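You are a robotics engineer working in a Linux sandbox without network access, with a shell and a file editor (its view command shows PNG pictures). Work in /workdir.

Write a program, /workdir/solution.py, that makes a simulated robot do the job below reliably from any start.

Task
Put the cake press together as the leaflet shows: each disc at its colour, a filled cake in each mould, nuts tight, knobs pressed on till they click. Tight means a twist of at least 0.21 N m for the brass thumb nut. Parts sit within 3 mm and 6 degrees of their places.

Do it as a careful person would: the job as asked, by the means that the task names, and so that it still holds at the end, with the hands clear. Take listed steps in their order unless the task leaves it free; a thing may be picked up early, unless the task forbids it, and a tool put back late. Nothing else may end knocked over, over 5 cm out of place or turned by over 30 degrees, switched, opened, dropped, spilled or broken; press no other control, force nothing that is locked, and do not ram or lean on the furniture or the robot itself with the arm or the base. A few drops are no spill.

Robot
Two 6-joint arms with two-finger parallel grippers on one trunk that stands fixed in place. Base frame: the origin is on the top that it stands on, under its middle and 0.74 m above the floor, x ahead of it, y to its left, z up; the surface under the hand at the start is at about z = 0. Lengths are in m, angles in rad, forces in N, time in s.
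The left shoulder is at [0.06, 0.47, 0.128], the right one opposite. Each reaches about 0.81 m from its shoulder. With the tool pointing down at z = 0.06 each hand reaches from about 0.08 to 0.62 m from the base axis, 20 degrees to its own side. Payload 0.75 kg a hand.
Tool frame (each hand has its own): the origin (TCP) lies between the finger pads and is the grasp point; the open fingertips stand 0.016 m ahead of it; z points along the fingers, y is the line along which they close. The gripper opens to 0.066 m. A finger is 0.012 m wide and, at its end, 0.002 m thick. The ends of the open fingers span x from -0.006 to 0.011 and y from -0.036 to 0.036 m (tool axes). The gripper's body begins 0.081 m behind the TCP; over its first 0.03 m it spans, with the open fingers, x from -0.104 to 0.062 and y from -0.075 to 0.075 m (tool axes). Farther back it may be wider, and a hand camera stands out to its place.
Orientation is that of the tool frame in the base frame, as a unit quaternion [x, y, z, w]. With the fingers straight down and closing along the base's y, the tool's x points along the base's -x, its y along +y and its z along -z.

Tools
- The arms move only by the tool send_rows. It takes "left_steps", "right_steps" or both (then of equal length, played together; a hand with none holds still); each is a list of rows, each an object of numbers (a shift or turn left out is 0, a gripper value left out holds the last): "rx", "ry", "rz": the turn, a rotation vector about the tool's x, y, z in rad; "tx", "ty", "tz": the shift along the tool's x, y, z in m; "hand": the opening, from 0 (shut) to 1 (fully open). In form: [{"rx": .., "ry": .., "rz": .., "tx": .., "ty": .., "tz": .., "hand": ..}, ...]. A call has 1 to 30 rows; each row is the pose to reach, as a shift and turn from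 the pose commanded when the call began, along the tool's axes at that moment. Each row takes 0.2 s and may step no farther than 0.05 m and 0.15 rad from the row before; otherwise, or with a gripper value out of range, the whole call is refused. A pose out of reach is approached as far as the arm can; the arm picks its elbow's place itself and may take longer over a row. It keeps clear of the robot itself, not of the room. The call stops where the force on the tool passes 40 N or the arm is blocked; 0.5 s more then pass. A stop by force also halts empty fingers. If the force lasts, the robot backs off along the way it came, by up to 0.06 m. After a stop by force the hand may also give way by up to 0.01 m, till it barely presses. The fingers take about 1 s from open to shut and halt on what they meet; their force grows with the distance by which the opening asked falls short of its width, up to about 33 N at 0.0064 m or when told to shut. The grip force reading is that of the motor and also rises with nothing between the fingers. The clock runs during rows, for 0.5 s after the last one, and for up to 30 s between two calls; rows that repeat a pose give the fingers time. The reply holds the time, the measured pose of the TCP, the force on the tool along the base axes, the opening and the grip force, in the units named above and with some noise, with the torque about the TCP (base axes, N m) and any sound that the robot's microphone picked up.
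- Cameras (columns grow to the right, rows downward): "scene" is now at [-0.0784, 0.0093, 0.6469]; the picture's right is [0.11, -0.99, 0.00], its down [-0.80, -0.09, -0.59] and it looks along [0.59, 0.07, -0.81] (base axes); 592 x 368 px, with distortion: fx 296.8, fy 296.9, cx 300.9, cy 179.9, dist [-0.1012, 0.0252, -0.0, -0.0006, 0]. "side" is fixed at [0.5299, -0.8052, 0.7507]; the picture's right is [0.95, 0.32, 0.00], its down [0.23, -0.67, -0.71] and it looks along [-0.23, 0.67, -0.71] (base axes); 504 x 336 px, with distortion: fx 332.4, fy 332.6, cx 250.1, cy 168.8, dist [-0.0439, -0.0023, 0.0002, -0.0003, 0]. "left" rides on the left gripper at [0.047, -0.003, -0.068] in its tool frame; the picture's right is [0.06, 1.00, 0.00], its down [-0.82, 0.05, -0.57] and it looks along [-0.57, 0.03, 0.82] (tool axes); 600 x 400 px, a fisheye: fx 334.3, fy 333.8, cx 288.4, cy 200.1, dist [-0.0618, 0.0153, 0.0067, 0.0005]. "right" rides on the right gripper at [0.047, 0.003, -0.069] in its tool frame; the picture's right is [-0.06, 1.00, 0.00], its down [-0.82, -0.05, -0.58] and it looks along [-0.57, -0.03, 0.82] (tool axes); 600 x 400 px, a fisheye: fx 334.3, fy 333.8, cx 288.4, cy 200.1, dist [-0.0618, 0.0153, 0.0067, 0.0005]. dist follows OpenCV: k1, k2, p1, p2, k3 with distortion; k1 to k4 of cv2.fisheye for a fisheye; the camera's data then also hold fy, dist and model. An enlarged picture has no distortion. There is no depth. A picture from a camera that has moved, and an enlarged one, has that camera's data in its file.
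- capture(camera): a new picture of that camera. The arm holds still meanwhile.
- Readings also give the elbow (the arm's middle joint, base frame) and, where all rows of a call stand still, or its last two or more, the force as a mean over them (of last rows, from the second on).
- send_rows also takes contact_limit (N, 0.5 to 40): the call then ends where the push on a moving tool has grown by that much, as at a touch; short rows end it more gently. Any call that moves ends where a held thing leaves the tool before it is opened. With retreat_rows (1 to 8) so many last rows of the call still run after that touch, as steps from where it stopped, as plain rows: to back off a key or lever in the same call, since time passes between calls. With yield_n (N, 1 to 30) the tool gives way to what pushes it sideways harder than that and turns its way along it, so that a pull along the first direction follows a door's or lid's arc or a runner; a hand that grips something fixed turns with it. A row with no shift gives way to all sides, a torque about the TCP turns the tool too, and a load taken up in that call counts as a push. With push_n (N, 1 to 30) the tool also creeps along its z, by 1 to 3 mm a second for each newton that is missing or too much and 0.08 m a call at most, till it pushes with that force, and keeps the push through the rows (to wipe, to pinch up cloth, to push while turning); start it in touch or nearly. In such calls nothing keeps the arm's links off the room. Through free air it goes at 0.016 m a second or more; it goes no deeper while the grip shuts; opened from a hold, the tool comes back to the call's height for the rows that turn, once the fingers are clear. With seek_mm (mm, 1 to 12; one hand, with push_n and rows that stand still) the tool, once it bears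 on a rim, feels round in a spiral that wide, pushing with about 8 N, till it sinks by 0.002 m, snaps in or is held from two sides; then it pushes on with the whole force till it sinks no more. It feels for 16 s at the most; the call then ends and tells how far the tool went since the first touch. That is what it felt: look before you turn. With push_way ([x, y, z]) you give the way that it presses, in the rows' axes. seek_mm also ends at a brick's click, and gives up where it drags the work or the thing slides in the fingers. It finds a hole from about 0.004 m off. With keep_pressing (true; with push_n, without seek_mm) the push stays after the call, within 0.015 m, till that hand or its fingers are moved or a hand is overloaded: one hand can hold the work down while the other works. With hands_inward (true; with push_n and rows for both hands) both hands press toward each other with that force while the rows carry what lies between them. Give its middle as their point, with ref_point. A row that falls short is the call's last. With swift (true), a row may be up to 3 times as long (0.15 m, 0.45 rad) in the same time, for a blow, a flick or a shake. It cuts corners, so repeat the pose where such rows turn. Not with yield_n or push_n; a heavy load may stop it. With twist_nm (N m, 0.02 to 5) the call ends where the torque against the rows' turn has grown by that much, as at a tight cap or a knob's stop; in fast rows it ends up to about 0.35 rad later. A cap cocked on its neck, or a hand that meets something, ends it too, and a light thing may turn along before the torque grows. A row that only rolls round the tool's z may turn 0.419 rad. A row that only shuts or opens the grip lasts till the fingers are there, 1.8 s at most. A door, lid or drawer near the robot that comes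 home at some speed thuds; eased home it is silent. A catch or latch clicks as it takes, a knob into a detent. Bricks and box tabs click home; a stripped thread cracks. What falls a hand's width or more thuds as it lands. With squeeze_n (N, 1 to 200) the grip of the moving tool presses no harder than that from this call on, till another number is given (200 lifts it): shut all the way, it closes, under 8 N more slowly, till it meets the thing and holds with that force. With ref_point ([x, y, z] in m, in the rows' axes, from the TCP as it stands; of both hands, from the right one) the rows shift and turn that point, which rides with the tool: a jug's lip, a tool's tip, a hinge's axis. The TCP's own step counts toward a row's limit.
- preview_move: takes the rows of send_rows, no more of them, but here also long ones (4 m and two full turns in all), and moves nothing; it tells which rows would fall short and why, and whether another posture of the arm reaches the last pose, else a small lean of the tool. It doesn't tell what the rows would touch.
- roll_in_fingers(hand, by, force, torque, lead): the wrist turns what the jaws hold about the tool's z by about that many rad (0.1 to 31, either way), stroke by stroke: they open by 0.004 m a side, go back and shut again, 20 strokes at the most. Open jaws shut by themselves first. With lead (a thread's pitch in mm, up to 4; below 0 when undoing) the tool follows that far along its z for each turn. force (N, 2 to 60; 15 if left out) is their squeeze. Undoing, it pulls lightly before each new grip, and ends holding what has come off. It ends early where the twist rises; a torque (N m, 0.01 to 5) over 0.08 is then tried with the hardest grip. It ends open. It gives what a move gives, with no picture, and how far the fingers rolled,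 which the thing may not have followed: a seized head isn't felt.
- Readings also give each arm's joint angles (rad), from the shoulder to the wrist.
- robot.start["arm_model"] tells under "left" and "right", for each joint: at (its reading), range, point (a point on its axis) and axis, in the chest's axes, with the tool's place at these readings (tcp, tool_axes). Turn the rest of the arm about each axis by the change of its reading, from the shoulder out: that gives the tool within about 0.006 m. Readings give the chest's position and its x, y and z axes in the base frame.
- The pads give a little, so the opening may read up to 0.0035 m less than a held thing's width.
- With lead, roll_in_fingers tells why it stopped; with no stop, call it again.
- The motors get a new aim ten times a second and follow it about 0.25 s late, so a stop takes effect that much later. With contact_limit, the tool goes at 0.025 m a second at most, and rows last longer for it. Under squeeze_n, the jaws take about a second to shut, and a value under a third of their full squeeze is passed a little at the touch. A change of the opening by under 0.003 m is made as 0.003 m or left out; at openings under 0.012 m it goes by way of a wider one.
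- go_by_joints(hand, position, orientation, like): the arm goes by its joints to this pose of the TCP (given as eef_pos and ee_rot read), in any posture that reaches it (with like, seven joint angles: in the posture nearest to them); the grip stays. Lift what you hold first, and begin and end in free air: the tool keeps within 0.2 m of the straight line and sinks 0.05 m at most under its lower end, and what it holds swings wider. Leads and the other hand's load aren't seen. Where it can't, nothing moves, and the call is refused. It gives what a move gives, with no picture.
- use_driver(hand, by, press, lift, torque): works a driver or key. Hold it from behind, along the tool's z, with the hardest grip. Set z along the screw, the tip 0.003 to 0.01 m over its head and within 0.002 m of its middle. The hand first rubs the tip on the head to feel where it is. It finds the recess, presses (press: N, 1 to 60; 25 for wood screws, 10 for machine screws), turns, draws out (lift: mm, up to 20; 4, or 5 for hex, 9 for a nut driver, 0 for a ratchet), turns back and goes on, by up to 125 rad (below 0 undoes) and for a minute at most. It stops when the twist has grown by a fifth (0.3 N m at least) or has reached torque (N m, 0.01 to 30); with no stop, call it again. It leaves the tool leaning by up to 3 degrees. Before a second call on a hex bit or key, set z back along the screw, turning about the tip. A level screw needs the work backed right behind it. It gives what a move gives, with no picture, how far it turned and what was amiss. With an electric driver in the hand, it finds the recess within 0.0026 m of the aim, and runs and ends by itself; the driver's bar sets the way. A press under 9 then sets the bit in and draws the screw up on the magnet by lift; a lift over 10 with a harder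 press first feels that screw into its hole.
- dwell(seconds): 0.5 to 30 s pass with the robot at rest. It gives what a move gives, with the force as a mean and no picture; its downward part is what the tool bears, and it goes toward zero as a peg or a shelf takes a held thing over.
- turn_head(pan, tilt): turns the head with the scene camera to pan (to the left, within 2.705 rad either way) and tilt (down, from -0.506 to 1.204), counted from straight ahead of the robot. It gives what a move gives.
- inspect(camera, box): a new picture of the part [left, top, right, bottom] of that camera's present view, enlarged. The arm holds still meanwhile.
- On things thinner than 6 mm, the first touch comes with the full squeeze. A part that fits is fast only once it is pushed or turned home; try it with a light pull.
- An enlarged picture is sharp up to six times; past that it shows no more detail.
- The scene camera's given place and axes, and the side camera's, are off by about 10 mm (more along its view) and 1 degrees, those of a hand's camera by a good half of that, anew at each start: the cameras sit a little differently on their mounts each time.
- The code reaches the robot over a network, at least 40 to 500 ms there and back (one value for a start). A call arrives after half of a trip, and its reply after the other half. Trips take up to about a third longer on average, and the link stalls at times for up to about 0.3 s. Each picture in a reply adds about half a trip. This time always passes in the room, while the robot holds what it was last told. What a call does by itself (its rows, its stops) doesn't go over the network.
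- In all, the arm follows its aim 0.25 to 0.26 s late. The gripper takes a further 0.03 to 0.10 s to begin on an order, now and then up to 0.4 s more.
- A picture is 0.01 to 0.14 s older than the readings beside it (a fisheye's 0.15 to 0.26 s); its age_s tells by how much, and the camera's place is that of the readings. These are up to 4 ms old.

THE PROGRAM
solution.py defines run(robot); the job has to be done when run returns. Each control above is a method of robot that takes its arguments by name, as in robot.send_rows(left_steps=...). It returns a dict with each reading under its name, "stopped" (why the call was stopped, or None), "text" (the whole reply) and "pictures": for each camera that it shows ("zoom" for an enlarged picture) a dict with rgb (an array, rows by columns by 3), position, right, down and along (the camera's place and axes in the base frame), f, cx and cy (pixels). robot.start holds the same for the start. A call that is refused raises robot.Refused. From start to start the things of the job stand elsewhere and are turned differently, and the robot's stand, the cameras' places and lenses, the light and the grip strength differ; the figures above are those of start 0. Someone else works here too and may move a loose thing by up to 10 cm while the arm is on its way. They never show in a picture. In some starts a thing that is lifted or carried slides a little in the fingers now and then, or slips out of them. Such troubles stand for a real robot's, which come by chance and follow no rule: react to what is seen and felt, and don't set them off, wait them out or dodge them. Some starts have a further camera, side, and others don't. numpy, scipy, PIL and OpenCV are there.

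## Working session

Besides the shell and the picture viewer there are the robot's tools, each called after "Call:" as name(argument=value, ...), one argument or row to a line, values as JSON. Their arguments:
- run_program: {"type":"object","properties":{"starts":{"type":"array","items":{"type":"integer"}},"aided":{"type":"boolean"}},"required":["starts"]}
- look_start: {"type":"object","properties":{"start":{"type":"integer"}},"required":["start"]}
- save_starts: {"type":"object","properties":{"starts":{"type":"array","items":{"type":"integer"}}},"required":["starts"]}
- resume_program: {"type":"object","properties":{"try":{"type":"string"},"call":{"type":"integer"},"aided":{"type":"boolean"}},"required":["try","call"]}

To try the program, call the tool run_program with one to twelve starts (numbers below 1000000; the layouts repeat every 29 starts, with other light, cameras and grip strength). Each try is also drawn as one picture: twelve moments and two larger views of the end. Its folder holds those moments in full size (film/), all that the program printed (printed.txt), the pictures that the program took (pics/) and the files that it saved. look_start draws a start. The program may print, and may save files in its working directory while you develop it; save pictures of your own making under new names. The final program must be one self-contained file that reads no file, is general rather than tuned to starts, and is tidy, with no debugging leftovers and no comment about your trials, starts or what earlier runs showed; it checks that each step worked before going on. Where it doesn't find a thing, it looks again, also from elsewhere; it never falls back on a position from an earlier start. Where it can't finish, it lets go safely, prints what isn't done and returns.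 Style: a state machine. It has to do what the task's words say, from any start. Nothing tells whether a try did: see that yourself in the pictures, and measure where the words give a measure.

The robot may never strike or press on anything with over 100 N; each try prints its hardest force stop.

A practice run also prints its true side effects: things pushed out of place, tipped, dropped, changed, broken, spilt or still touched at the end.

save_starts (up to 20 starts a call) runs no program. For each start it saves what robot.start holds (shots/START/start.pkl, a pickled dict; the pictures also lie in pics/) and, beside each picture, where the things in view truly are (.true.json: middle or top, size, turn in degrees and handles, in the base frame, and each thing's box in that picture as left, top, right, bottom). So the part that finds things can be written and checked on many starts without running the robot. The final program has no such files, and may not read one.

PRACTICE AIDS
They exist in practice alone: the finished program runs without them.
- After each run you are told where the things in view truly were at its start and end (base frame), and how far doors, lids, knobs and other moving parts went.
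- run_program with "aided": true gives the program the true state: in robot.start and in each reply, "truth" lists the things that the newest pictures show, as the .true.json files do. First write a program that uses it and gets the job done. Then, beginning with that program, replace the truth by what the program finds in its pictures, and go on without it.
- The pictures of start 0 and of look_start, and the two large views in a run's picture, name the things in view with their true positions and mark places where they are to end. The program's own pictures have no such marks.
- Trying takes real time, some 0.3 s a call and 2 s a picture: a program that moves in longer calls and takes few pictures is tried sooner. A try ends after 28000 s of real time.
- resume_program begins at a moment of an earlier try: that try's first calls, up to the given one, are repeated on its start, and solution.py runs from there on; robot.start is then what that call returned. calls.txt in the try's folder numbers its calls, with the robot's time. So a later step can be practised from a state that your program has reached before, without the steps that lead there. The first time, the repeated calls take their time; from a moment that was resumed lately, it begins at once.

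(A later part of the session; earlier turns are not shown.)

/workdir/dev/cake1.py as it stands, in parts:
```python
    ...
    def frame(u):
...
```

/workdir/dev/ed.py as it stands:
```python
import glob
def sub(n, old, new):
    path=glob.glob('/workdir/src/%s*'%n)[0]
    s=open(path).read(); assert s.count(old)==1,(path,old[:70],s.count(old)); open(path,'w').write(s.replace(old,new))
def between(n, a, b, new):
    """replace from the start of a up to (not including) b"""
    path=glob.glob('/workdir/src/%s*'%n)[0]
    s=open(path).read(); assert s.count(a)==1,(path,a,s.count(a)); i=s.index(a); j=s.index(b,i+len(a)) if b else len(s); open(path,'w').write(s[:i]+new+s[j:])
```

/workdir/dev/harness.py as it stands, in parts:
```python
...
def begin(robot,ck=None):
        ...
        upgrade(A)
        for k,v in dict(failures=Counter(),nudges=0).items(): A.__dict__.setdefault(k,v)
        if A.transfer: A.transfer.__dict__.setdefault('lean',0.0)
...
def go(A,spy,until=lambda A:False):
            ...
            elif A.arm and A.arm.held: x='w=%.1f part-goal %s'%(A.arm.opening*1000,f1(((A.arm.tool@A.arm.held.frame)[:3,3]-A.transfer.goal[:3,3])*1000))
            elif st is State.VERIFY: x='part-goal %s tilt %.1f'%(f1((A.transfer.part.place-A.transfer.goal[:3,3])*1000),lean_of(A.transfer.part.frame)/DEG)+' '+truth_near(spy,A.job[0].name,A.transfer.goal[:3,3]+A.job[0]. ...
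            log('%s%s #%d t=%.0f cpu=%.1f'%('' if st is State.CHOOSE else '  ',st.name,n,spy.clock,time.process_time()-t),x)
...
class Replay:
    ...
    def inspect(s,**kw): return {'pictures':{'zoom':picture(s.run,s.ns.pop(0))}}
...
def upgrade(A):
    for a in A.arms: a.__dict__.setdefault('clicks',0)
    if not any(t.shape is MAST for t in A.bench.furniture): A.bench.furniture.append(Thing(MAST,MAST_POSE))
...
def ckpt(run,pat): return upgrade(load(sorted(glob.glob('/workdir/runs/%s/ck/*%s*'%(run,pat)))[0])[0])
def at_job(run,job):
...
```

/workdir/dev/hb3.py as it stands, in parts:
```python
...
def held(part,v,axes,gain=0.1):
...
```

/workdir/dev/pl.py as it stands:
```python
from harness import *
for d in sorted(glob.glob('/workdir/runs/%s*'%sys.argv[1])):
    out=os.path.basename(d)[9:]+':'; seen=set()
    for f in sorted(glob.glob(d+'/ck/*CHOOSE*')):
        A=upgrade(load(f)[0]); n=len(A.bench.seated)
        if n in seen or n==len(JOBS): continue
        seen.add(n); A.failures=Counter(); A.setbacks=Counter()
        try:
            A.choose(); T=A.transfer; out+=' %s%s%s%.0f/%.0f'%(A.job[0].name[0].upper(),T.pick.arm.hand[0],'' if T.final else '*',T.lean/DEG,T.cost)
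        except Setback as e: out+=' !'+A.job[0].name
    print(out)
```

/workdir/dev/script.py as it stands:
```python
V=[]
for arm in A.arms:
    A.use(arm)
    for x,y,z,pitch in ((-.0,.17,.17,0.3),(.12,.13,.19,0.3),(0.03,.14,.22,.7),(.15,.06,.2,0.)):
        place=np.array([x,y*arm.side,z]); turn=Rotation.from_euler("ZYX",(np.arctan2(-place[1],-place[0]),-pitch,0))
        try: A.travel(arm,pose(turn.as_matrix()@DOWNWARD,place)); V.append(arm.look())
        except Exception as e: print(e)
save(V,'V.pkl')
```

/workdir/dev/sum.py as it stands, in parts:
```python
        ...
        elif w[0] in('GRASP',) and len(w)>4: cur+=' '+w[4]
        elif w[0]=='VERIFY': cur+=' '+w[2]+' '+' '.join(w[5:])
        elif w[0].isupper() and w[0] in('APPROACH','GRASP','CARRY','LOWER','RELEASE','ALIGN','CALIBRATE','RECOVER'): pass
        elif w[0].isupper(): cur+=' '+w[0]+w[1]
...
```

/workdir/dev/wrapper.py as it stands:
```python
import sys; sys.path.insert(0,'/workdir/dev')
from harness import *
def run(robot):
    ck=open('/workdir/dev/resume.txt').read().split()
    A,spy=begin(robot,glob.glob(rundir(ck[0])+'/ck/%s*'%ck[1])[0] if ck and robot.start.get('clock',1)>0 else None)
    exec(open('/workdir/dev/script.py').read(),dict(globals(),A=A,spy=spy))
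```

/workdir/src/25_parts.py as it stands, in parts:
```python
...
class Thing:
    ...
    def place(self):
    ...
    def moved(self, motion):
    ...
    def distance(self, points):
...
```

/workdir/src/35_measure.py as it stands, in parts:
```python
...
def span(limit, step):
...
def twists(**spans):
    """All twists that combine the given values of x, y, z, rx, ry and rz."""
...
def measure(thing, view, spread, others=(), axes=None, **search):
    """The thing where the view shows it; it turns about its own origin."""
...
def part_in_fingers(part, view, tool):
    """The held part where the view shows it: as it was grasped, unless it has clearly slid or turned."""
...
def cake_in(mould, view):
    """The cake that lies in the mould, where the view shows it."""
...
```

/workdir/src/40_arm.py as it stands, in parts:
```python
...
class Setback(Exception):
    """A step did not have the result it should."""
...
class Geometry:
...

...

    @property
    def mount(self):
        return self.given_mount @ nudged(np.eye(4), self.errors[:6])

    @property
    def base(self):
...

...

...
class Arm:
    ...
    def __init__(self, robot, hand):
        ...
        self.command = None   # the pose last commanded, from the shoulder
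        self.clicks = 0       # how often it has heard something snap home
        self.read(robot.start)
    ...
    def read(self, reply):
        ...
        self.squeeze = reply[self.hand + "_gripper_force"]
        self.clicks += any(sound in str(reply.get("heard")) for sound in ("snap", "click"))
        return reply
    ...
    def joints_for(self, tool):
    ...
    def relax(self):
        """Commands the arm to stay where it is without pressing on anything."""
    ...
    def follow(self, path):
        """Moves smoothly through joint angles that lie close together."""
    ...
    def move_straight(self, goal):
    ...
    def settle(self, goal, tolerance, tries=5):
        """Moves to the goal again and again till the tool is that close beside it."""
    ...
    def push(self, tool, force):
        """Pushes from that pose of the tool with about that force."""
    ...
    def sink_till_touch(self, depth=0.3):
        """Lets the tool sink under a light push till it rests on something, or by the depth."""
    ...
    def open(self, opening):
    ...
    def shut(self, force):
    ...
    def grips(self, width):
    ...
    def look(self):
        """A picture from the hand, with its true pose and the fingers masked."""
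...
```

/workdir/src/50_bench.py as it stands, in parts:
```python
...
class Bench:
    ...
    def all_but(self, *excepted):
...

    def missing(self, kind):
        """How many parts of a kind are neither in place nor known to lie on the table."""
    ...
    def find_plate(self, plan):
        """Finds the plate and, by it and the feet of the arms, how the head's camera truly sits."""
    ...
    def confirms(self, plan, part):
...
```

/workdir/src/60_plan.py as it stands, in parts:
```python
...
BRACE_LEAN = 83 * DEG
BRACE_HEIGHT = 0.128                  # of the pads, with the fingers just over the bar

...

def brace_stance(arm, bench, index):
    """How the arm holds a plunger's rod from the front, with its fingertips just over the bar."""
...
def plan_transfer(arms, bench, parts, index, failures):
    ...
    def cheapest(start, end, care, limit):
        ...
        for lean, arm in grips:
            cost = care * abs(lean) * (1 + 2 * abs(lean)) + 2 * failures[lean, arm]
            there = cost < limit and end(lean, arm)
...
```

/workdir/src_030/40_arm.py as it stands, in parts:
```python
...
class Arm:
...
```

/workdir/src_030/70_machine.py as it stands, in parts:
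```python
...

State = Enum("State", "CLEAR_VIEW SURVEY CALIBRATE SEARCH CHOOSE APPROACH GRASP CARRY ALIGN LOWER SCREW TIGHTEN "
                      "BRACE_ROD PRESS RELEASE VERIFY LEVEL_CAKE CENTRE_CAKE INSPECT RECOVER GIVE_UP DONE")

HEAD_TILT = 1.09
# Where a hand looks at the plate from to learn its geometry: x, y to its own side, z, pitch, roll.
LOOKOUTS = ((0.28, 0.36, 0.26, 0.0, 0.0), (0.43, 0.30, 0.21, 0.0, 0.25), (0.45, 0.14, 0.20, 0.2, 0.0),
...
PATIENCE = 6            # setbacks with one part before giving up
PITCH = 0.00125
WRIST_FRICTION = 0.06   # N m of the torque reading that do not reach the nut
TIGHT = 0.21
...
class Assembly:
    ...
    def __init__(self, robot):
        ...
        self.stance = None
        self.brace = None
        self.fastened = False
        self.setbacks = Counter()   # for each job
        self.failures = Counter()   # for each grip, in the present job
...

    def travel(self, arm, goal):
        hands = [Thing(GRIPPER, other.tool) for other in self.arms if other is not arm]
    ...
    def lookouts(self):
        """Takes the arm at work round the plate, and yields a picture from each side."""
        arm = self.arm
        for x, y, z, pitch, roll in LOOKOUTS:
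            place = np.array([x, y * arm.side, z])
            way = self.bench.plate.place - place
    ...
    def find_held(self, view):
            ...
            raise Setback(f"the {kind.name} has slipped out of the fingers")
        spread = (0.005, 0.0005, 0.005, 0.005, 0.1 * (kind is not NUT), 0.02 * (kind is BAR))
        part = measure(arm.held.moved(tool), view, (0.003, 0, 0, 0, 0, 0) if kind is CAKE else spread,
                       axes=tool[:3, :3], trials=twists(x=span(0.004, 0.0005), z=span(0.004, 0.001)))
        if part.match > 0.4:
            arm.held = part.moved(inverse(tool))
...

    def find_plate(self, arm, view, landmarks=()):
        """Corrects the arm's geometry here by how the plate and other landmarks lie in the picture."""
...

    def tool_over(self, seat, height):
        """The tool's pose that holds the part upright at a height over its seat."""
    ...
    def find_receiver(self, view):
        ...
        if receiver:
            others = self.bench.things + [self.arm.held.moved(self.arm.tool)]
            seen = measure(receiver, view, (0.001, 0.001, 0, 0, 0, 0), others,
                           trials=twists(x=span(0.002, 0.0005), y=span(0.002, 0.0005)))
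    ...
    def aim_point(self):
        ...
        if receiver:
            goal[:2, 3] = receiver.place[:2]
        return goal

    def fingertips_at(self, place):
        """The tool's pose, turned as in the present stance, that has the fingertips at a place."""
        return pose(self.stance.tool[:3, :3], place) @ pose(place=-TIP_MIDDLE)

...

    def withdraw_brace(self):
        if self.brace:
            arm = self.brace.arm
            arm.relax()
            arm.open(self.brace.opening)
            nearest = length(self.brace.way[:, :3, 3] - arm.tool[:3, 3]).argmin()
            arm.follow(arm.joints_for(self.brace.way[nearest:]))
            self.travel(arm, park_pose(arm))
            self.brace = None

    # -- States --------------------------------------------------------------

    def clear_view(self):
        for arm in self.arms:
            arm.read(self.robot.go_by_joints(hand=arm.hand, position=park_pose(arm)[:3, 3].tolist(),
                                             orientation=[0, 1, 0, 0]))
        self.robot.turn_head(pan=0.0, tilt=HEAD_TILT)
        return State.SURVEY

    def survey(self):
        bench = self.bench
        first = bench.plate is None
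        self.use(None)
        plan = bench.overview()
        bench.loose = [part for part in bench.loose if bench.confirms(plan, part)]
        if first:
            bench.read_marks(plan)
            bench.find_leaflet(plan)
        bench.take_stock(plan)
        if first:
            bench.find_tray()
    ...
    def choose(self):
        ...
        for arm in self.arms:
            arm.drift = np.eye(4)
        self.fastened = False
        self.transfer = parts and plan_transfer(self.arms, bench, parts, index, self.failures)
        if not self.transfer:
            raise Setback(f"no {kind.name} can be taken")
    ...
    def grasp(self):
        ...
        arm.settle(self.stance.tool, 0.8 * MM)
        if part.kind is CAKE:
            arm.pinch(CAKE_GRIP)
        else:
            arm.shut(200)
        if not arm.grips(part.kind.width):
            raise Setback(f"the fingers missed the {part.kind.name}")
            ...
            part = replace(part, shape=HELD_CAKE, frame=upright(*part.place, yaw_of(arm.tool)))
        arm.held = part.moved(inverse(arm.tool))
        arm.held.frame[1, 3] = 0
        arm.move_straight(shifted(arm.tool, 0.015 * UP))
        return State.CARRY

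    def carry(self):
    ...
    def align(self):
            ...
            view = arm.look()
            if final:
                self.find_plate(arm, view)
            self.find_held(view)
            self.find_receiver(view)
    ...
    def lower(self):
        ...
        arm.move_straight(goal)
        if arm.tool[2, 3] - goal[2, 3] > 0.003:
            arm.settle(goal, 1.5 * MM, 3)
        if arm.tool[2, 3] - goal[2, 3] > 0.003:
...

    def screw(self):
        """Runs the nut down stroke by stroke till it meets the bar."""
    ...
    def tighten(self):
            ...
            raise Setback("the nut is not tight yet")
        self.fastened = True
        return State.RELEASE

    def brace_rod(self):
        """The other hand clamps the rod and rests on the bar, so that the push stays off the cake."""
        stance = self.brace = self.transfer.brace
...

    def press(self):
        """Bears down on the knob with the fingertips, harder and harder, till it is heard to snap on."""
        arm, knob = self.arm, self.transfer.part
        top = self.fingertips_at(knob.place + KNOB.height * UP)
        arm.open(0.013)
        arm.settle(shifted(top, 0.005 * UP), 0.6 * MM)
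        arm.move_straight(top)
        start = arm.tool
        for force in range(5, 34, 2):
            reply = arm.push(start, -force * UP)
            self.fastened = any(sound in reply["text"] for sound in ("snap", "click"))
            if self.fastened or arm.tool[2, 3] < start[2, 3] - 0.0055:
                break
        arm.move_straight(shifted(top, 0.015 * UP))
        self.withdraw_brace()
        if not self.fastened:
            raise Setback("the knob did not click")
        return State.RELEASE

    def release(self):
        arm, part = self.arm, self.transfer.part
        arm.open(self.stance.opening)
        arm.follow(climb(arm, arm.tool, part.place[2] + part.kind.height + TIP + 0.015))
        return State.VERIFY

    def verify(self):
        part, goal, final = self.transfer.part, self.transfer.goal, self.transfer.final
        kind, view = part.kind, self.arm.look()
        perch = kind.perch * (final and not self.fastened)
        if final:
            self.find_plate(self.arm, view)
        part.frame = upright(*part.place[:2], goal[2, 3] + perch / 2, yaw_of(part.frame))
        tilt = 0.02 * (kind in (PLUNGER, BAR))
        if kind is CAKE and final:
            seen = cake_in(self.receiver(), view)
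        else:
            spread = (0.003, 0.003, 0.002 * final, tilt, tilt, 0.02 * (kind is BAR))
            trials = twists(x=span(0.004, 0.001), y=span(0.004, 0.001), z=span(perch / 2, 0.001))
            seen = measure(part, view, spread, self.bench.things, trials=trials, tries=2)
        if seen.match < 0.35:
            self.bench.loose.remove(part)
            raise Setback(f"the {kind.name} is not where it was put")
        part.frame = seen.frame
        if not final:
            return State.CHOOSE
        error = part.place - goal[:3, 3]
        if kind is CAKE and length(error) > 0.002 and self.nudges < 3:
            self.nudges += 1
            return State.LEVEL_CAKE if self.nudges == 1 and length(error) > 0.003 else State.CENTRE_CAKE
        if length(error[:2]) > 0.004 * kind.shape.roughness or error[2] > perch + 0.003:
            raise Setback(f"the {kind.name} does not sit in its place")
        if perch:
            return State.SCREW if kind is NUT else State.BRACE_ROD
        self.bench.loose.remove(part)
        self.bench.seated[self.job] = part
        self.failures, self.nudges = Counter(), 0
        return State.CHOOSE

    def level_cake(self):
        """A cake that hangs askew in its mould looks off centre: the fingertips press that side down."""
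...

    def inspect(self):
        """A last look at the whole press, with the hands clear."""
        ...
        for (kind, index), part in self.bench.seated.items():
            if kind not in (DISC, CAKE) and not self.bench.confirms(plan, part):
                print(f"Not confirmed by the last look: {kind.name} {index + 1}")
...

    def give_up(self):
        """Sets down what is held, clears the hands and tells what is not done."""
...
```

```bash
cd /workdir/dev && cat > ck.py <<'E'
import glob,re,sys
for f in sorted(glob.glob('/workdir/runs/%s*/log.txt'%sys.argv[1])):
    out=f.split('/')[3][9:]+':'; m=None
    for l in open(f):
        if 'cake_in' in l: m=l.split()[3][3:]
        elif 'VERIFY #' in l and m:
            v=[x.split() for x in re.findall(r'\[([^]]*)\]',l)]
            out+=' %s(%s,%s|%s)'%(m,v[0][0],v[0][1],'%.0f,%.0f,t%s'%(float(v[1][0])-.7,float(v[1][1]),l.split()[-1]) if len(v)>1 else '?'); m=None
        elif l.startswith('CHOOSE') and 'cake' in l: out+='\n   l'+l.split()[-3]
        elif l.split()[0] in('LEVEL_CAKE','CENTRE_CAKE'): out+=' '+l.split()[0][0]
    print(out.replace(',t0)',')'))
E
python ck.py 030
```

```text
11:
   l0
   l10
   l10
   l20
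12:
   l10
   l10
   l20
   l10 .80(-0.1,1.5|-0,1)
   l0 .80(1.1,-2.8|1,-3) L .78(1.1,-2.8|1,-3) C .81(0.3,-2.7|-0,-3) C .78(0.3,-2.5|-0,-3)
   l0 .87(-0.3,0.5|-0,0)
14:
   l30
   l30 .85(-0.3,-2.0|-1,-2)
   l10 .78(-0.1,1.4|-1,2)
   l0 .76(1.9,0.4|2,2)
16:
   l0 .87(-2.1,1.7|-3,2) C .90(-0.1,0.8|-1,1)
   l0
   l10
   l10 .83(-0.1,-1.5|-0,-2)
   l0 .85(-2.7,-2.7|-3,-2) L .82(-2.7,-2.6|-3,-2) C .83(0.1,-2.3|-0,-2) C .79(-0.5,-1.1|-1,-1)
18:
   l0 .45(0.5,-2.9|1,-2,t42) C .69(-1.7,-0.3|-2,-0)
   l0 .77(2.9,0.6|3,-0) C .79(1.2,0.5|1,-0)
   l0 .86(2.4,-1.3|2,-2) C .85(0.3,0.0|0,-1)
2:
   l30 .86(1.4,1.5|1,1) C .86(0.8,0.4|1,-0)
   l10
   l10
   l20
   l10 .62(1.6,1.6|-4,1) C
   l20
   l10
21:
   l0 .86(2.8,0.1|2,-0) C .87(1.7,0.7|1,1)
   l0 .77(-4.0,2.3|-4,2) L .79(-3.8,1.8|-4,2) C .82(-1.0,0.0|-1,-0)
   l0 .80(1.9,-0.2|1,-0)
28:
   l10
   l10 .91(-2.0,-3.2|-3,-3) L .89(-2.1,-3.3|-3,-3) C .86(0.3,-2.6|0,-2) C .90(-0.9,-1.1|-2,-1)
   l0
   l10
   l10
   l0
   l20
   l20
5:
   l0 .83(-1.3,-2.3|-1,-2) C .88(-1.2,-1.8|-1,-2) C .88(-0.9,-2.0|-1,-2) C .85(-0.1,-0.6|0,-0)
   l0
   l10 .81(2.7,0.8|3,1) C .71(0.1,0.0|1,1)
   l0
   l10
   l10
   l0
   l20
   l10 .87(1.1,0.7|1,1)
6:
   l10
   l10 .82(0.4,0.7|-0,-0)
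   l0
   l10 .76(1.2,-2.0|1,-2) C .85(0.8,-0.6|1,-1)
   l0
   l10 .81(1.3,-1.6|2,-1) C .75(1.0,-0.9|1,-1)
7:
   l10
   l10
   l20 .79(0.0,-0.5|-0,-0)
   l0
   l10
   l10
   l0 .84(-1.3,0.9|-1,-0)
   l0
   l10 .74(3.5,0.6|3,1) L .79(3.5,0.7|3,1) C .75(1.0,0.3|1,1)
8:
   l0 .47(2.8,-1.8|2,-1,t40) L .84(-0.7,2.4|-1,3) C .89(0.3,1.0|0,1)
   l0 .77(1.5,-1.3|2,-2) C .78(0.3,0.3|1,-0)
   l0 .80(0.5,-0.2|-0,-0)
```

```bash
cd /workdir/dev && cat > e2.py <<'E'
from ed import *
sub('60','BRACE_HEIGHT = 0.128 ','BRACE_HEIGHT = 0.127 ')
sub('60','''def brace_stance(''','''def lean_cost(lean):
    return abs(lean) * (1 + 2 * abs(lean))


def easiest_pick(arms, part, obstacles):
    """The best stance of either arm at a part, or None."""
    stances = [(pick_stance(arm, part, lean, obstacles), lean) for lean, arm in itertools.product(LEANS[:5], arms)]
    return min(stances, key=lambda pair: pair[0].cost + 12 * lean_cost(pair[1]) if pair[0] else np.inf)[0]


def brace_stance(''')
sub('60','care * abs(lean) * (1 + 2 * abs(lean)) +','care * lean_cost(lean) +')
between('70','State = Enum(','\nHEAD_TILT','''State = Enum("State", "CLEAR_VIEW SURVEY CALIBRATE SEARCH CHOOSE APPROACH GRASP BRACE_ROD CARRY ALIGN LOWER RELEASE "
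                      "VERIFY VIEW_CAKE VERIFY_CAKE LEVEL_CAKE CENTRE_CAKE SCREW TIGHTEN PRESS CENTRE_KNOB "
                      "ACCEPT INSPECT RECOVER GIVE_UP DONE")
''')
sub('70','PITCH = 0.00125\n','NUDGES = 5              # tries to centre a part that has play\nCENTRED = 0.0018\nPITCH = 0.00125\n')
sub('70','''        self.brace = None
        self.fastened = False
''','''        self.grasped = None    # the held part as it sat when the fingers closed
        self.brace = None
        self.tight = False
''')
sub('70','''    def travel(self, arm, goal):''','''    @property
    def fastened(self):
        return self.arm.clicked if self.job[0] is KNOB else self.tight

    def travel(self, arm, goal):''')
sub('40','self.clicks = 0       # how often it has heard something snap home','self.clicked = False  # whether it has heard something snap home')
sub('40','self.clicks += any(','self.clicked |= any(')
between('70','        spread = (0.005, 0.0005, 0.005, 0.005, 0.1 * (kind is not NUT)','        if part.match > 0.4:','''        part = part_in_fingers(self.grasped.moved(tool), view, tool)
''')
between('70','    def find_plate(self, arm','    def tool_over(','')
sub('70','''            goal[:2, 3] = receiver.place[:2]
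        return goal
''','''            goal[:2, 3] = receiver.place[:2]
        if self.brace:
            clamp = self.brace.arm.tool
            goal[:3, 3] = apply(clamp, apply(inverse(clamp), goal[:3, 3]) * (1, 0, 1))
        return goal
''')
between('70','    def withdraw_brace(self):','    # -- States','''    def withdraw_brace(self):
        if self.brace:
            arm = self.brace.arm
            arm.open(self.brace.opening)
            self.travel(self.arm, park_pose(self.arm))
            arm.relax()
            if length(difference(arm.tool, self.brace.tool)[:3]) < 0.03:
                arm.follow(arm.joints_for(self.brace.way[1:]))
            self.travel(arm, park_pose(arm))
            self.brace = None

    def find_placed(self):
        """The part that has just been set down, as the best of up to three pictures shows it."""
        arm, part, goal, final = self.arm, self.transfer.part, self.transfer.goal, self.transfer.final
        kind = part.kind
        perch = kind.perch * (final and not self.fastened)
        tilt = 0.02 * (kind in (PLUNGER, BAR))
        spread = (0.003, 0.003, 0.002 * final, tilt, tilt, 0.02 * (kind is BAR))
        trials = twists(x=span(0.005, 0.001), y=span(0.005, 0.001), z=span(perch / 2, 0.001))
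        part.frame = upright(*part.place[:2], goal[2, 3] + perch / 2, yaw_of(part.frame))
        sights = []
        while len(sights) < 3:
            if sights:
                arm.follow(climb(arm, arm.tool, arm.tool[2, 3] + 0.02))
            sights.append(measure(part, arm.look(), spread, self.bench.things, trials=trials, tries=3))
            if sights[-1].match > 0.55 and sights[-1].place[2] < goal[2, 3] + perch + 0.002:
                return sights[-1]
        return max(sights, key=lambda seen: seen.match)

''')
sub('70','''            arm.drift = np.eye(4)
        self.fastened = False
''','XX')
sub('70','''        for arm in self.arms:
XX''','')
sub('70','''        if part.kind is CAKE:
            arm.pinch(CAKE_GRIP)
        else:
            arm.shut(200)
''','''        arm.shut(part.kind.squeeze)
''')
sub('70','''        arm.held = part.moved(inverse(arm.tool))
        arm.held.frame[1, 3] = 0
        arm.move_straight(shifted(arm.tool, 0.015 * UP))
        return State.CARRY
''','''        arm.held = self.grasped = part.moved(inverse(arm.tool))
        arm.held.frame[1, 3] = 0
        arm.move_straight(shifted(arm.tool, 0.015 * UP))
        return State.BRACE_ROD if self.transfer.brace else State.CARRY

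    def brace_rod(self):
        """The other hand clamps the rod and rests on the bar, so that the push on the knob stays off the cake."""
        self.travel(self.arm, park_pose(self.arm))
        stance = self.brace = self.transfer.brace
        arm = stance.arm
        arm.open(stance.opening)
        self.travel(arm, stance.gate)
        arm.move_straight(stance.way[1])
        arm.settle(stance.tool, 0.6 * MM)
        arm.sink_till_touch(0.008)
        arm.shut(200)
        if not arm.grips(PLUNGER.width):
            raise Setback("the fingers missed the plunger's rod")
        return State.CARRY if self.arm.held else State.APPROACH
''')
between('70','''    def brace_rod(self):
        """The other hand clamps the rod and rests on the bar, so that the push stays''','    def inspect(self):','''    def press(self):
        """Bears down on the knob with the fingertips, harder and harder, till it is heard to snap on."""
        arm, knob = self.arm, self.transfer.part
        top = self.fingertips_at(knob.place + KNOB.height * UP)
        arm.open(0.013)
        arm.settle(shifted(top, 0.008 * UP), 0.6 * MM)
        arm.move_straight(shifted(top, 0.001 * UP))
        start = aim = arm.tool
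        for force in range(5, 34, 2):
            if self.fastened or arm.tool[2, 3] < start[2, 3] - 0.007:
                break
            arm.push(aim, -force * UP)
            aim = shifted(aim, difference(start, arm.tool)[:3] * (1, 1, 0))
        arm.move_straight(shifted(top, 0.015 * UP))
        if not self.fastened:
            raise Setback("the knob did not click")
        return State.RELEASE

    def centre_knob(self):
        """Lifts the plunger a little by its knob and lets it down upright."""
        arm, knob, tool = self.arm, self.transfer.part, self.stance.tool
        arm.settle(shifted(tool, (knob.place - self.transfer.goal[:3, 3]) * (1, 1, 0)), 0.6 * MM)
        arm.shut(200)
        arm.settle(shifted(tool, 0.003 * UP), 0.5 * MM)
        return State.RELEASE

    def accept(self):
        self.withdraw_brace()
        self.bench.loose.remove(self.transfer.part)
        self.bench.seated[self.job] = self.transfer.part
        self.failures, self.nudges, self.tight = Counter(), 0, False
        for arm in self.arms:
            arm.clicked = False
        return State.CHOOSE

''')
sub('70','    def screw(self):','''    def release(self):
        arm, part = self.arm, self.transfer.part
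        arm.open(self.stance.opening)
        arm.follow(climb(arm, arm.tool, part.place[2] + part.kind.height + TIP + 0.015))
        if self.brace and self.fastened:
            self.brace.arm.open(self.brace.opening)
        return State.VIEW_CAKE if part.kind is CAKE and self.transfer.final else State.VERIFY

    def verify(self):
        part, seen = self.transfer.part, self.find_placed()
        kind, error = part.kind, seen.place - self.transfer.goal[:3, 3]
        if seen.match > 0.35:
            part.frame = seen.frame
        if self.fastened:
            self.nudges += 1
            askew = kind is KNOB and seen.match > 0.5 and length(error[:2]) > CENTRED
            return State.CENTRE_KNOB if askew and self.nudges <= NUDGES else State.ACCEPT
        if seen.match <= 0.35:
            self.bench.loose.remove(part)
            raise Setback(f"the {kind.name} is not where it was put")
        if not self.transfer.final:
            return State.CHOOSE
        if length(error[:2]) > 0.005 or error[2] > kind.perch + 0.004:
            raise Setback(f"the {kind.name} does not sit in its place")
        if kind is KNOB:
            return State.PRESS if self.brace else State.BRACE_ROD
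        return State.SCREW if kind is NUT else State.ACCEPT

    def view_cake(self):
        """Brings the hand that can look into the mould most steeply over it."""
        mould = self.receiver()
        stance = easiest_pick(self.arms, mould, self.bench.all_but(mould, self.transfer.part))
        if stance is None:
            raise Setback("no hand gets over the mould")
        self.stance = stance
        self.use(stance.arm)
        self.arm.open(stance.opening)
        self.travel(self.arm, shifted(stance.gate, 0.025 * UP))
        return State.VERIFY_CAKE

    def verify_cake(self):
        cake, view = self.transfer.part, self.arm.look()
        self.find_receiver(view)
        seen = cake_in(self.receiver(), view)
        cake.frame = seen.frame
        error = length(seen.place - self.transfer.goal[:3, 3])
        if seen.match > 0.6 and error < CENTRED:
            return State.ACCEPT
        self.nudges += 1
        if self.nudges <= NUDGES:
            return State.LEVEL_CAKE if seen.match <= 0.6 and self.nudges % 2 else State.CENTRE_CAKE
        if seen.match > 0.5 and error < 0.003:
            return State.ACCEPT
        self.nudges = 0
        raise Setback("the cake does not lie right in its mould")

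    def level_cake(self):
        """A cake that hangs askew in its mould looks off centre: the fingertips press that side down."""
        arm, cake, seat = self.arm, self.transfer.part, self.transfer.goal[:3, 3]
        top = self.fingertips_at(seat + 0.012 * unit(cake.place - seat) + (CAKE.height + 0.002) * UP)
        arm.open(0)
        for height in (0.035, 0, 0.035):
            arm.move_straight(shifted(top, height * UP))
        return State.VIEW_CAKE

    def centre_cake(self):
        """Takes the mould, which has some play on its disc, and pushes the cake to the middle with it."""
        arm, stance, mould, seat = self.arm, self.stance, self.receiver(), self.transfer.goal[:3, 3]
        arm.settle(stance.tool, 0.8 * MM)
        arm.shut(200)
        arm.move_straight(shifted(stance.tool, 0.003 * UP))
        arm.push(arm.tool, (0.5 + self.nudges) * unit(seat - self.transfer.part.place))
        shift = (seat - mould.place) * (1, 1, 0)
        mould.frame = shifted(mould.frame, shift)
        arm.settle(shifted(stance.tool, shift), 0.8 * MM, 2)
        arm.open(stance.opening)
        arm.move_straight(stance.gate)
        return State.VIEW_CAKE

    def screw(self):''')
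sub('70','        self.fastened = True\n','        self.tight = True\n')
sub('70','''            others = self.bench.things + [self.arm.held.moved(self.arm.tool)]
''','''            others = self.bench.things + ([self.arm.held.moved(self.arm.tool)] if self.arm.held else [])
''')
sub('70','''            if kind not in (DISC, CAKE) and not''','''            if kind in (BAR, NUT, KNOB) and not''')
between('70','''        arm = self.arm
        self.withdraw_brace()
''','    def give_up(','''        arm, count = self.arm, self.setbacks[self.job]
        if arm is None:
            return State.SURVEY
        arm.relax()
        if arm.held and arm.grips(arm.held.kind.width) and not self.fastened:
            self.withdraw_brace()
            if count % 2 == 0 or count >= PATIENCE:
                self.transfer = replace(self.transfer, goal=self.transfer.part.frame, final=False, brace=None)
            return State.BRACE_ROD if self.transfer.brace else State.CARRY
        if arm.held and self.fastened:
            self.hand_over()
        arm.held = None
        if self.stance:
            arm.open(self.stance.opening)
        self.withdraw_brace()
        return State.ACCEPT if self.job and self.fastened else State.SURVEY

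''')
sub('70','''        if arm.tool[2, 3] - goal[2, 3] > 0.003:
            raise Setback(f"the {kind.name} does not go down''','''        if arm.tool[2, 3] - goal[2, 3] > 0.004:
            raise Setback(f"the {kind.name} does not go down''')
sub('70','''        self.transfer = parts and plan_transfer(self.arms, bench, parts, index, self.failures)
''','''        if kind is CAKE and self.transfer and self.transfer.part in parts and self.transfer.part.place[2] > 0.02:
            return State.VIEW_CAKE
        self.transfer = parts and plan_transfer(self.arms, bench, parts, index, self.failures)
''')
sub('70','''        bench.loose = [part for part in bench.loose if bench.confirms(plan, part)]
''','''        bench.loose = [part for part in bench.loose if bench.on_plate(part) or bench.confirms(plan, part)]
''')
sub('70','self.transfer.part.place[2] > 0.02:','bench.on_plate(self.transfer.part):')
sub('50','''    def missing(self''','''    def on_plate(self, part):
        return self.plate.distance(part.place * (1, 1, 0) + 0.005 * UP) < 0

    def missing(self''')
E
python e2.py && sed -i "s/setdefault('clicks',0)/setdefault('clicked',False)/; s/elif st is State.VERIFY:/elif st in(State.VERIFY,State.VERIFY_CAKE):/; s/dict(failures=Counter(),nudges=0)/dict(failures=Counter(),nudges=0,tight=False)/" harness.py && sed -i "s/elif w\[0\]=='VERIFY':/elif w[0].startswith('VERIFY'):/; s/'CALIBRATE','RECOVER')/'CALIBRATE','RECOVER','ACCEPT','VIEW_CAKE','BRACE_ROD','SEARCH')/" sum.py && sed -i "s/'VERIFY #' in l/'VERIFY' in l/" ck.py && echo 'go(A,spy)' > script.py
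cat > build.py <<'E'
import glob,sys
s='\n\n\n'.join(open(f).read().strip('\n') for f in sorted(glob.glob('/workdir/src/*.py')))+'\n'
open(sys.argv[1] if len(sys.argv)>1 else '/workdir/solution.py','w').write(s)
for i,l in enumerate(s.split('\n')):
    if len(l)>120: print('long',i+1,len(l))
print(s.count('\n'),'lines')
E
python build.py /tmp/sol.py; python -m pyflakes /tmp/sol.py 2>&1 | head; python -c "import harness"
```

```text
2046 lines
python3.13: No module named pyflakes
```

Call:
run_program(
  starts=[19,28],
  aided=true,
)

```text
start 19: the program ran to its end; ended at 163 s after 80 calls; force stops 0; side effects: press die is still touched; picture: runs/032_start19/film.png
truly, at the start (base frame, m): red pattern disc middle [0.415, 0.21, 0.007], turned 40.0 degrees; tall ring mould middle [0.277, 0.383, 0.025], turned 21.0 degrees; filled cake middle [0.232, -0.46, 0.017], turned -88.0 degrees; plunger middle [0.43, -0.041, 0.057], turned -138.0 degrees; yellow pattern disc middle [0.408, 0.077, 0.007], turned 127.0 degrees; tall ring mould middle [0.272, 0.292, 0.025], turned -106.0 degrees; filled cake middle [0.307, -0.457, 0.017], turned -18.0 degrees; plunger middle [0.11, -0.327, 0.057], turned -1.0 degrees; green pattern disc middle [0.328, 0.2, 0.007], turned -146.0 degrees; tall ring mould middle [0.449, 0.315, 0.025], turned -38.0 degrees; filled cake middle [0.382, -0.454, 0.017], turned 52.0 degrees; plunger middle [0.407, -0.217, 0.057], turned 179.0 degrees; guide bar middle [0.097, 0.05, 0.006], turned -84.0 degrees; black knob middle [0.211, 0.215, 0.014], turned 90.0 degrees; black knob middle [0.07, 0.262, 0.014], turned -163.0 degrees; black knob middle [0.155, 0.271, 0.014], turned 167.0 degrees
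truly, at the end (base frame, m): red pattern disc middle [0.299, 0.048, 0.043], turned 30.0 degrees; tall ring mould middle [0.277, 0.383, 0.025], turned 21.0 degrees; filled cake middle [0.232, -0.46, 0.017], turned -88.0 degrees; plunger middle [0.43, -0.041, 0.057], turned -138.0 degrees; yellow pattern disc middle [0.408, 0.077, 0.007], turned 127.0 degrees; tall ring mould middle [0.272, 0.292, 0.025], turned -106.0 degrees; filled cake middle [0.307, -0.457, 0.017], turned -18.0 degrees; plunger middle [0.11, -0.327, 0.057], turned -1.0 degrees; green pattern disc middle [0.328, 0.2, 0.007], turned -146.0 degrees; tall ring mould middle [0.449, 0.315, 0.025], turned -38.0 degrees; filled cake middle [0.382, -0.454, 0.017], turned 52.0 degrees; plunger middle [0.407, -0.217, 0.057], turned 179.0 degrees; guide bar middle [0.097, 0.05, 0.006], turned -84.0 degrees; black knob middle [0.211, 0.215, 0.014], turned 90.0 degrees; black knob middle [0.07, 0.262, 0.014], turned -163.0 degrees; black knob middle [0.155, 0.271, 0.014], turned 167.0 degrees
Traceback (most recent call last):
  File "/workdir/dev/harness.py", line 69, in go
    try: A.step()
         ~~~~~~^^
  File "/workdir/src/70_machine.py", line 51, in step
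    self.state = getattr(self, self.state.name.lower())()
                 ~~~~~~~~~~~~~~~~~~~~~~~~~~~~~~~~~~~~~~^^
  File "/workdir/src/70_machine.py", line 329, in align
    self.find_plate(arm, view)
    ^^^^^^^^^^^^^^^
AttributeError: 'Assembly' object has no attribute 'find_plate'. Did you mean: 'find_placed'?

start 28: the program ran to its end; ended at 198 s after 81 calls; force stops 0; side effects: press die is still touched; picture: runs/032_start28/film.png
truly, at the start (base frame, m): red pattern disc middle [0.385, 0.167, 0.007], turned -112.0 degrees; tall ring mould middle [0.343, 0.411, 0.025], turned -59.0 degrees; filled cake middle [0.244, -0.43, 0.017], turned -101.0 degrees; plunger middle [0.398, 0.015, 0.057], turned 34.0 degrees; yellow pattern disc middle [0.478, 0.215, 0.007], turned -89.0 degrees; tall ring mould middle [0.379, 0.302, 0.025], turned -85.0 degrees; filled cake middle [0.318, -0.444, 0.017], turned -31.0 degrees; plunger middle [0.604, -0.352, 0.057], turned 80.0 degrees; green pattern disc middle [0.179, 0.091, 0.007], turned -85.0 degrees; tall ring mould middle [0.587, 0.336, 0.025], turned 165.0 degrees; filled cake middle [0.392, -0.458, 0.017], turned 39.0 degrees; plunger middle [0.4, -0.259, 0.057], turned 153.0 degrees; guide bar middle [0.109, 0.053, 0.006], turned 94.0 degrees; black knob middle [0.286, 0.189, 0.014], turned -59.0 degrees; black knob middle [0.297, 0.249, 0.014], turned -97.0 degrees; black knob middle [0.06, 0.336, 0.014], turned -74.0 degrees
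truly, at the end (base frame, m): red pattern disc middle [0.3, 0.048, 0.043], turned -122.0 degrees; tall ring mould middle [0.343, 0.411, 0.025], turned -59.0 degrees; filled cake middle [0.244, -0.43, 0.017], turned -101.0 degrees; plunger middle [0.398, 0.015, 0.057], turned 34.0 degrees; yellow pattern disc middle [0.478, 0.215, 0.007], turned -89.0 degrees; tall ring mould middle [0.379, 0.302, 0.025], turned -85.0 degrees; filled cake middle [0.318, -0.444, 0.017], turned -31.0 degrees; plunger middle [0.604, -0.352, 0.057], turned 80.0 degrees; green pattern disc middle [0.179, 0.091, 0.007], turned -85.0 degrees; tall ring mould middle [0.587, 0.336, 0.025], turned 165.0 degrees; filled cake middle [0.392, -0.458, 0.017], turned 39.0 degrees; plunger middle [0.4, -0.259, 0.057], turned 153.0 degrees; guide bar middle [0.109, 0.053, 0.006], turned 94.0 degrees; black knob middle [0.286, 0.189, 0.014], turned -59.0 degrees; black knob middle [0.297, 0.249, 0.014], turned -97.0 degrees; black knob middle [0.06, 0.336, 0.014], turned -74.0 degrees
Traceback (most recent call last):
  File "/workdir/dev/harness.py", line 69, in go
    try: A.step()
         ~~~~~~^^
  File "/workdir/src/70_machine.py", line 51, in step
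    self.state = getattr(self, self.state.name.lower())()
                 ~~~~~~~~~~~~~~~~~~~~~~~~~~~~~~~~~~~~~~^^
  File "/workdir/src/70_machine.py", line 329, in align
    self.find_plate(arm, view)
    ^^^^^^^^^^^^^^^
AttributeError: 'Assembly' object has no attribute 'find_plate'. Did you mean: 'find_placed'?
```

```bash
cd /workdir/dev && python - <<'E'
from ed import *
sub('70','''            if final:
                self.find_plate(arm, view)
''','')
E
cat >> build.py <<'E'
import ast,builtins,symtable,re
T=ast.parse(s); top=symtable.symtable(s,'s','exec'); G={x.get_name() for x in top.get_symbols() if x.is_assigned() or x.is_imported() or x.is_namespace()}
def walk(t):
    for x in t.get_symbols():
        n=x.get_name()
        if x.is_global() and n not in G and not hasattr(builtins,n): print('undefined',n,'in',t.get_name())
    for c in t.get_children(): walk(c)
walk(top)
for f in ast.walk(T):
    if isinstance(f,ast.FunctionDef):
        N=[x for x in ast.walk(f) if isinstance(x,ast.Name)]
        for n in ({x.id for x in N if isinstance(x.ctx,ast.Store)}|{a.arg for a in f.args.args})-{x.id for x in N if isinstance(x.ctx,ast.Load)}-{'_','self'}: print('unused local',n,'in',f.name)
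D={}
for c in T.body:
    if isinstance(c,ast.ClassDef):
        A=[x for x in ast.walk(c) if isinstance(x,ast.Attribute) and getattr(x.value,'id','')=='self']
        d=D[c.name]={x.attr for x in A if isinstance(x.ctx,ast.Store)}|{getattr(f,'name',None) or getattr(getattr(f,'target',None) or (getattr(f,'targets',[0])[0]),'id',None) for f in c.body}
        for x in A:
            if x.attr not in d: print('no attr',c.name,x.attr)
for x in ast.walk(T):
    if isinstance(x,ast.Attribute):
        o=getattr(x.value,'id',None) or getattr(x.value,'attr',None)
        k={'arm':'Arm','bench':'Bench','transfer':'Transfer','stance':'Stance','brace':'Stance','pick':'Stance','kind':'Kind','part':'Thing','view':'View','geometry':'Geometry'}.get(o)
        if k and x.attr not in D[k]: print('no attr',o,x.attr,x.lineno)
S=set(re.findall(r'State\.([A-Z_]+)',s))
for n in S-{'DONE'}:
    if n.lower() not in D['Assembly']: print('no state',n)
for n in G|{a for d in D.values() for a in d if a}:
    if len(re.findall(r'\b%s\b'%n,s))<2 and n.upper() not in S and n!='run': print('unused',n)
E
python build.py /tmp/sol.py
```

```text
2044 lines
unused wrapped
unused lean_of
```

Call:
run_program(
  starts=[19],
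  aided=true,
)

```text
start 19: the program ran to its end; ended at 1825 s after 1006 calls; force stops 0; side effects: none; picture: runs/033_start19/film.png
truly, at the start (base frame, m): red pattern disc middle [0.415, 0.21, 0.007], turned 40.0 degrees; tall ring mould middle [0.277, 0.383, 0.025], turned 21.0 degrees; filled cake middle [0.232, -0.46, 0.017], turned -88.0 degrees; plunger middle [0.43, -0.041, 0.057], turned -138.0 degrees; yellow pattern disc middle [0.408, 0.077, 0.007], turned 127.0 degrees; tall ring mould middle [0.272, 0.292, 0.025], turned -106.0 degrees; filled cake middle [0.307, -0.457, 0.017], turned -18.0 degrees; plunger middle [0.11, -0.327, 0.057], turned -1.0 degrees; green pattern disc middle [0.328, 0.2, 0.007], turned -146.0 degrees; tall ring mould middle [0.449, 0.315, 0.025], turned -38.0 degrees; filled cake middle [0.382, -0.454, 0.017], turned 52.0 degrees; plunger middle [0.407, -0.217, 0.057], turned 179.0 degrees; guide bar middle [0.097, 0.05, 0.006], turned -84.0 degrees; black knob middle [0.211, 0.215, 0.014], turned 90.0 degrees; black knob middle [0.07, 0.262, 0.014], turned -163.0 degrees; black knob middle [0.155, 0.271, 0.014], turned 167.0 degrees
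truly, at the end (base frame, m): red pattern disc middle [0.299, 0.046, 0.023], turned 28.0 degrees; tall ring mould middle [0.301, -0.036, 0.041], turned -170.0 degrees; filled cake middle [0.299, -0.117, 0.043], turned -27.0 degrees; plunger middle [0.301, -0.117, 0.113], turned -129.0 degrees; yellow pattern disc middle [0.3, -0.035, 0.023], turned 117.0 degrees; tall ring mould middle [0.299, 0.046, 0.041], turned -127.0 degrees; filled cake middle [0.3, -0.035, 0.043], turned 39.0 degrees; plunger middle [0.3, -0.035, 0.113], turned -8.0 degrees; green pattern disc middle [0.301, -0.117, 0.023], turned 162.0 degrees; tall ring mould middle [0.301, -0.116, 0.041], turned -108.0 degrees; filled cake middle [0.3, 0.046, 0.043], turned 110.0 degrees; plunger middle [0.3, 0.047, 0.113], turned -162.0 degrees; guide bar middle [0.301, -0.035, 0.108], turned 90.0 degrees; black knob middle [0.301, -0.117, 0.171], turned 58.0 degrees; black knob middle [0.3, -0.035, 0.171], turned -174.0 degrees; black knob middle [0.3, 0.047, 0.171], turned -174.0 degrees
Setback in GRASP: the right arm was stopped: stopped in row 5 (right hand): the held thing left the tool; the commanded pose is now the measured one
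Setback in GRASP: the right arm was stopped: stopped in row 7 (right hand): the held thing left the tool; the commanded pose is now the measured one
Setback in GRASP: the right arm was stopped: stopped in row 5 (right hand): the held thing left the tool; the commanded pose is now the measured one
```

```bash
cd /workdir/dev && python build.py /workdir/dev/solution_033.py; python sum.py 033 | cut -c1-260; grep -n "left the tool" ../runs/033_start19/log.txt | grep "#" | cut -c1-30
```

```text
2044 lines
unused wrapped
unused lean_of
033_start19 CLEAR_VIEW#0 SURVEY#3
#67 disc 0 l l10 c2.9: w=49.9 ov20:part0.45 ov23:part0.41 t=175 [-0.6 0.2 -0.3] tilt 0.0 TRUE [-0.4 0.8 0.0] tilt 0
#90 disc 1 l l0 c1.0: w=50.3 t=211 [0.5 -0.0 -0.2] tilt 0.0 TRUE [0.5 0.8 0.0] tilt 0
#116 disc 2 l RELAY l0 c7.0: w=49.9 t=243 [0.7 0.2 -0.0] tilt 0.0 TRUE [1.0 0.0 0.0] tilt 0
#134 disc 2 r l10 c2.9: w=49.9 t=294 [0.0 -0.1 -0.3] tilt 0.0 TRUE [0.5 -1.2 0.0] tilt 0
#163 mould 0 l l0 c0.0: w=56.9 t=340 [-1.2 -0.4 -0.3] tilt 0.0 TRUE [-0.4 -0.2 0.0] tilt 0
#188 mould 1 l l0 c2.1: w=56.9 t=390 [0.8 -0.9 -0.1] tilt 0.0 TRUE [1.5 -0.2 0.0] tilt 0
#216 mould 2 l RELAY l0 c4.1: w=56.9 t=429 [0.7 -0.7 -0.0] tilt 0.0 TRUE [1.0 0.0 0.0] tilt 0
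#236 mould 2 r l0 c0.0: w=56.9 t=480 [-0.6 0.3 -0.6] tilt 0.0 TRUE [0.5 -0.2 0.0] tilt 0
#263 cake 0 r l10 c1.2: #272LEFT
   !! GRASP: the right arm was stopped: stopped in row 5 (right hand): the held thing left the tool; t w=22.6 SURVEY#274
#285 cake 0 r l10 c2.0: #294LEFT
   !! GRASP: the right arm was stopped: stopped in row 7 (right hand): the held thing left the tool; t w=24.2 SURVEY#296
#307 cake 0 r l20 c3.1: #316LEFT
   !! GRASP: the right arm was stopped: stopped in row 5 (right hand): the held thing left the tool; t w=17.2 SURVEY#318
#329 cake 0 r l10 c3.2: w=39.8 t=628 [4.2 -2.0 0.0] tilt 0.0 TRUE [3.6 -2.2 0.0] tilt 0 CENTRE_CAKE#356 t=646 [-0.1 -2.1 0.0] tilt 0.0 TRUE [1.6 -1.2 0.0] tilt 0 CENTRE_CAKE#368 t=663 [2.9 -0.8 0.0] tilt 0.0 TRUE [2.6 -0.2 0.0] tilt 0 CENTRE_CAKE#379 t=681 [0.
#413 cake 1 r l0 c0.0: w=40.2 t=766 [-0.4 -0.2 0.0] tilt 0.0 TRUE [-0.5 -0.2 0.0] tilt 0
#439 cake 2 r l0 c0.0: w=39.8 t=809 [-3.0 0.0 0.0] tilt 0.0 TRUE [-2.5 -1.2 0.0] tilt 0 CENTRE_CAKE#465 t=827 [-1.0 0.0 0.0] tilt 0.0 TRUE [-0.5 -1.2 0.0] tilt 0
#477 plunger 0 r l10 c4.4: w=10.5 t=862 [-1.2 -1.8 0.5] tilt 1.3 TRUE [-0.4 -2.2 0.0] tilt 0
#499 plunger 1 r l0 c0.0: w=10.5 t=897 [1.5 1.3 -1.9] tilt 0.5 TRUE [1.5 0.8 0.0] tilt 0
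#519 plunger 2 r l10 c2.9: w=10.5 t=934 [1.0 -0.1 -2.3] tilt 0.2 TRUE [1.5 -1.2 0.0] tilt 0
#543 bar 0 r l10 c8.4: w=31.6 t=976 [0.4 1.0 0.8] tilt 0.5 TRUE [1.5 -0.2 0.0] tilt 0
#565 nut 0 r RELAY l0 c4.1: w=28.1 ov215:part0.39 ov217:part0.49 t=1010 [0.3 -2.7 -0.0] tilt 0.0
#584 nut 0 l l0 c0.0: w=28.1 ov222:part0.46 ov223:part0.46 SCREW#605 TIGHTEN#648 t=1172 [0.0 -0.3 -0.1] tilt 0.0
#666 nut 1 r l0 c0.0: w=28.9 SCREW#686 TIGHTEN#727 t=1347 [-0.9 0.4 -0.8] tilt 0.0
#759 knob 0 l l0 c0.1: w=30.4 t=1430 [-0.1 -0.0 2.3] tilt 0.0 TRUE [0.6 -0.2 3.5] tilt 0 snap PRESS#795 t=1446 [-0.3 -0.3 1.0] tilt 0.0 TRUE [0.6 -0.2 1.5] tilt 0
#815 knob 1 l RELAY l0 c4.5: w=30.4 t=1505 [0.1 -0.2 -0.0] tilt 0.0 TRUE [-0.0 0.0 1.5] tilt 0
#834 knob 1 r l0 c0.5: w=30.4 t=1589 [0.3 -0.1 2.3] tilt 0.0 TRUE [0.5 -0.2 3.5] tilt 1 snap PRESS#872 t=1609 [2.1 0.7 0.5] tilt 0.0 TRUE [2.5 -0.2 1.5] tilt 0 CENTRE_KNOB#887 t=1626 [-0.3 0.1 0.8] tilt 0.0 TRUE [0.5 -0.2 1.5] tilt 0
#907 knob 2 l RELAY l0 c4.3: w=30.4 t=1688 [-0.1 0.8 0.0] tilt 0.0 TRUE [-0.0 1.0 1.5] tilt 0
#928 knob 2 r l0 c0.2: w=30.4 t=1768 [1.0 1.4 2.7] tilt 0.0 TRUE [1.5 0.8 3.5] tilt 1 snap PRESS#965 t=1784 [1.8 1.8 0.7] tilt 0.0 TRUE [2.5 1.8 1.5] tilt 0 CENTRE_KNOB#977 t=1799 [0.5 -0.1 0.9] tilt 0.0 TRUE [1.5 -0.2 1.5] tilt 0
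#995 CHOOSE INSPECT#995
189:    #272 send_rows: stoppe
200:    #294 send_rows: stoppe
211:    #316 send_rows: stoppe
```

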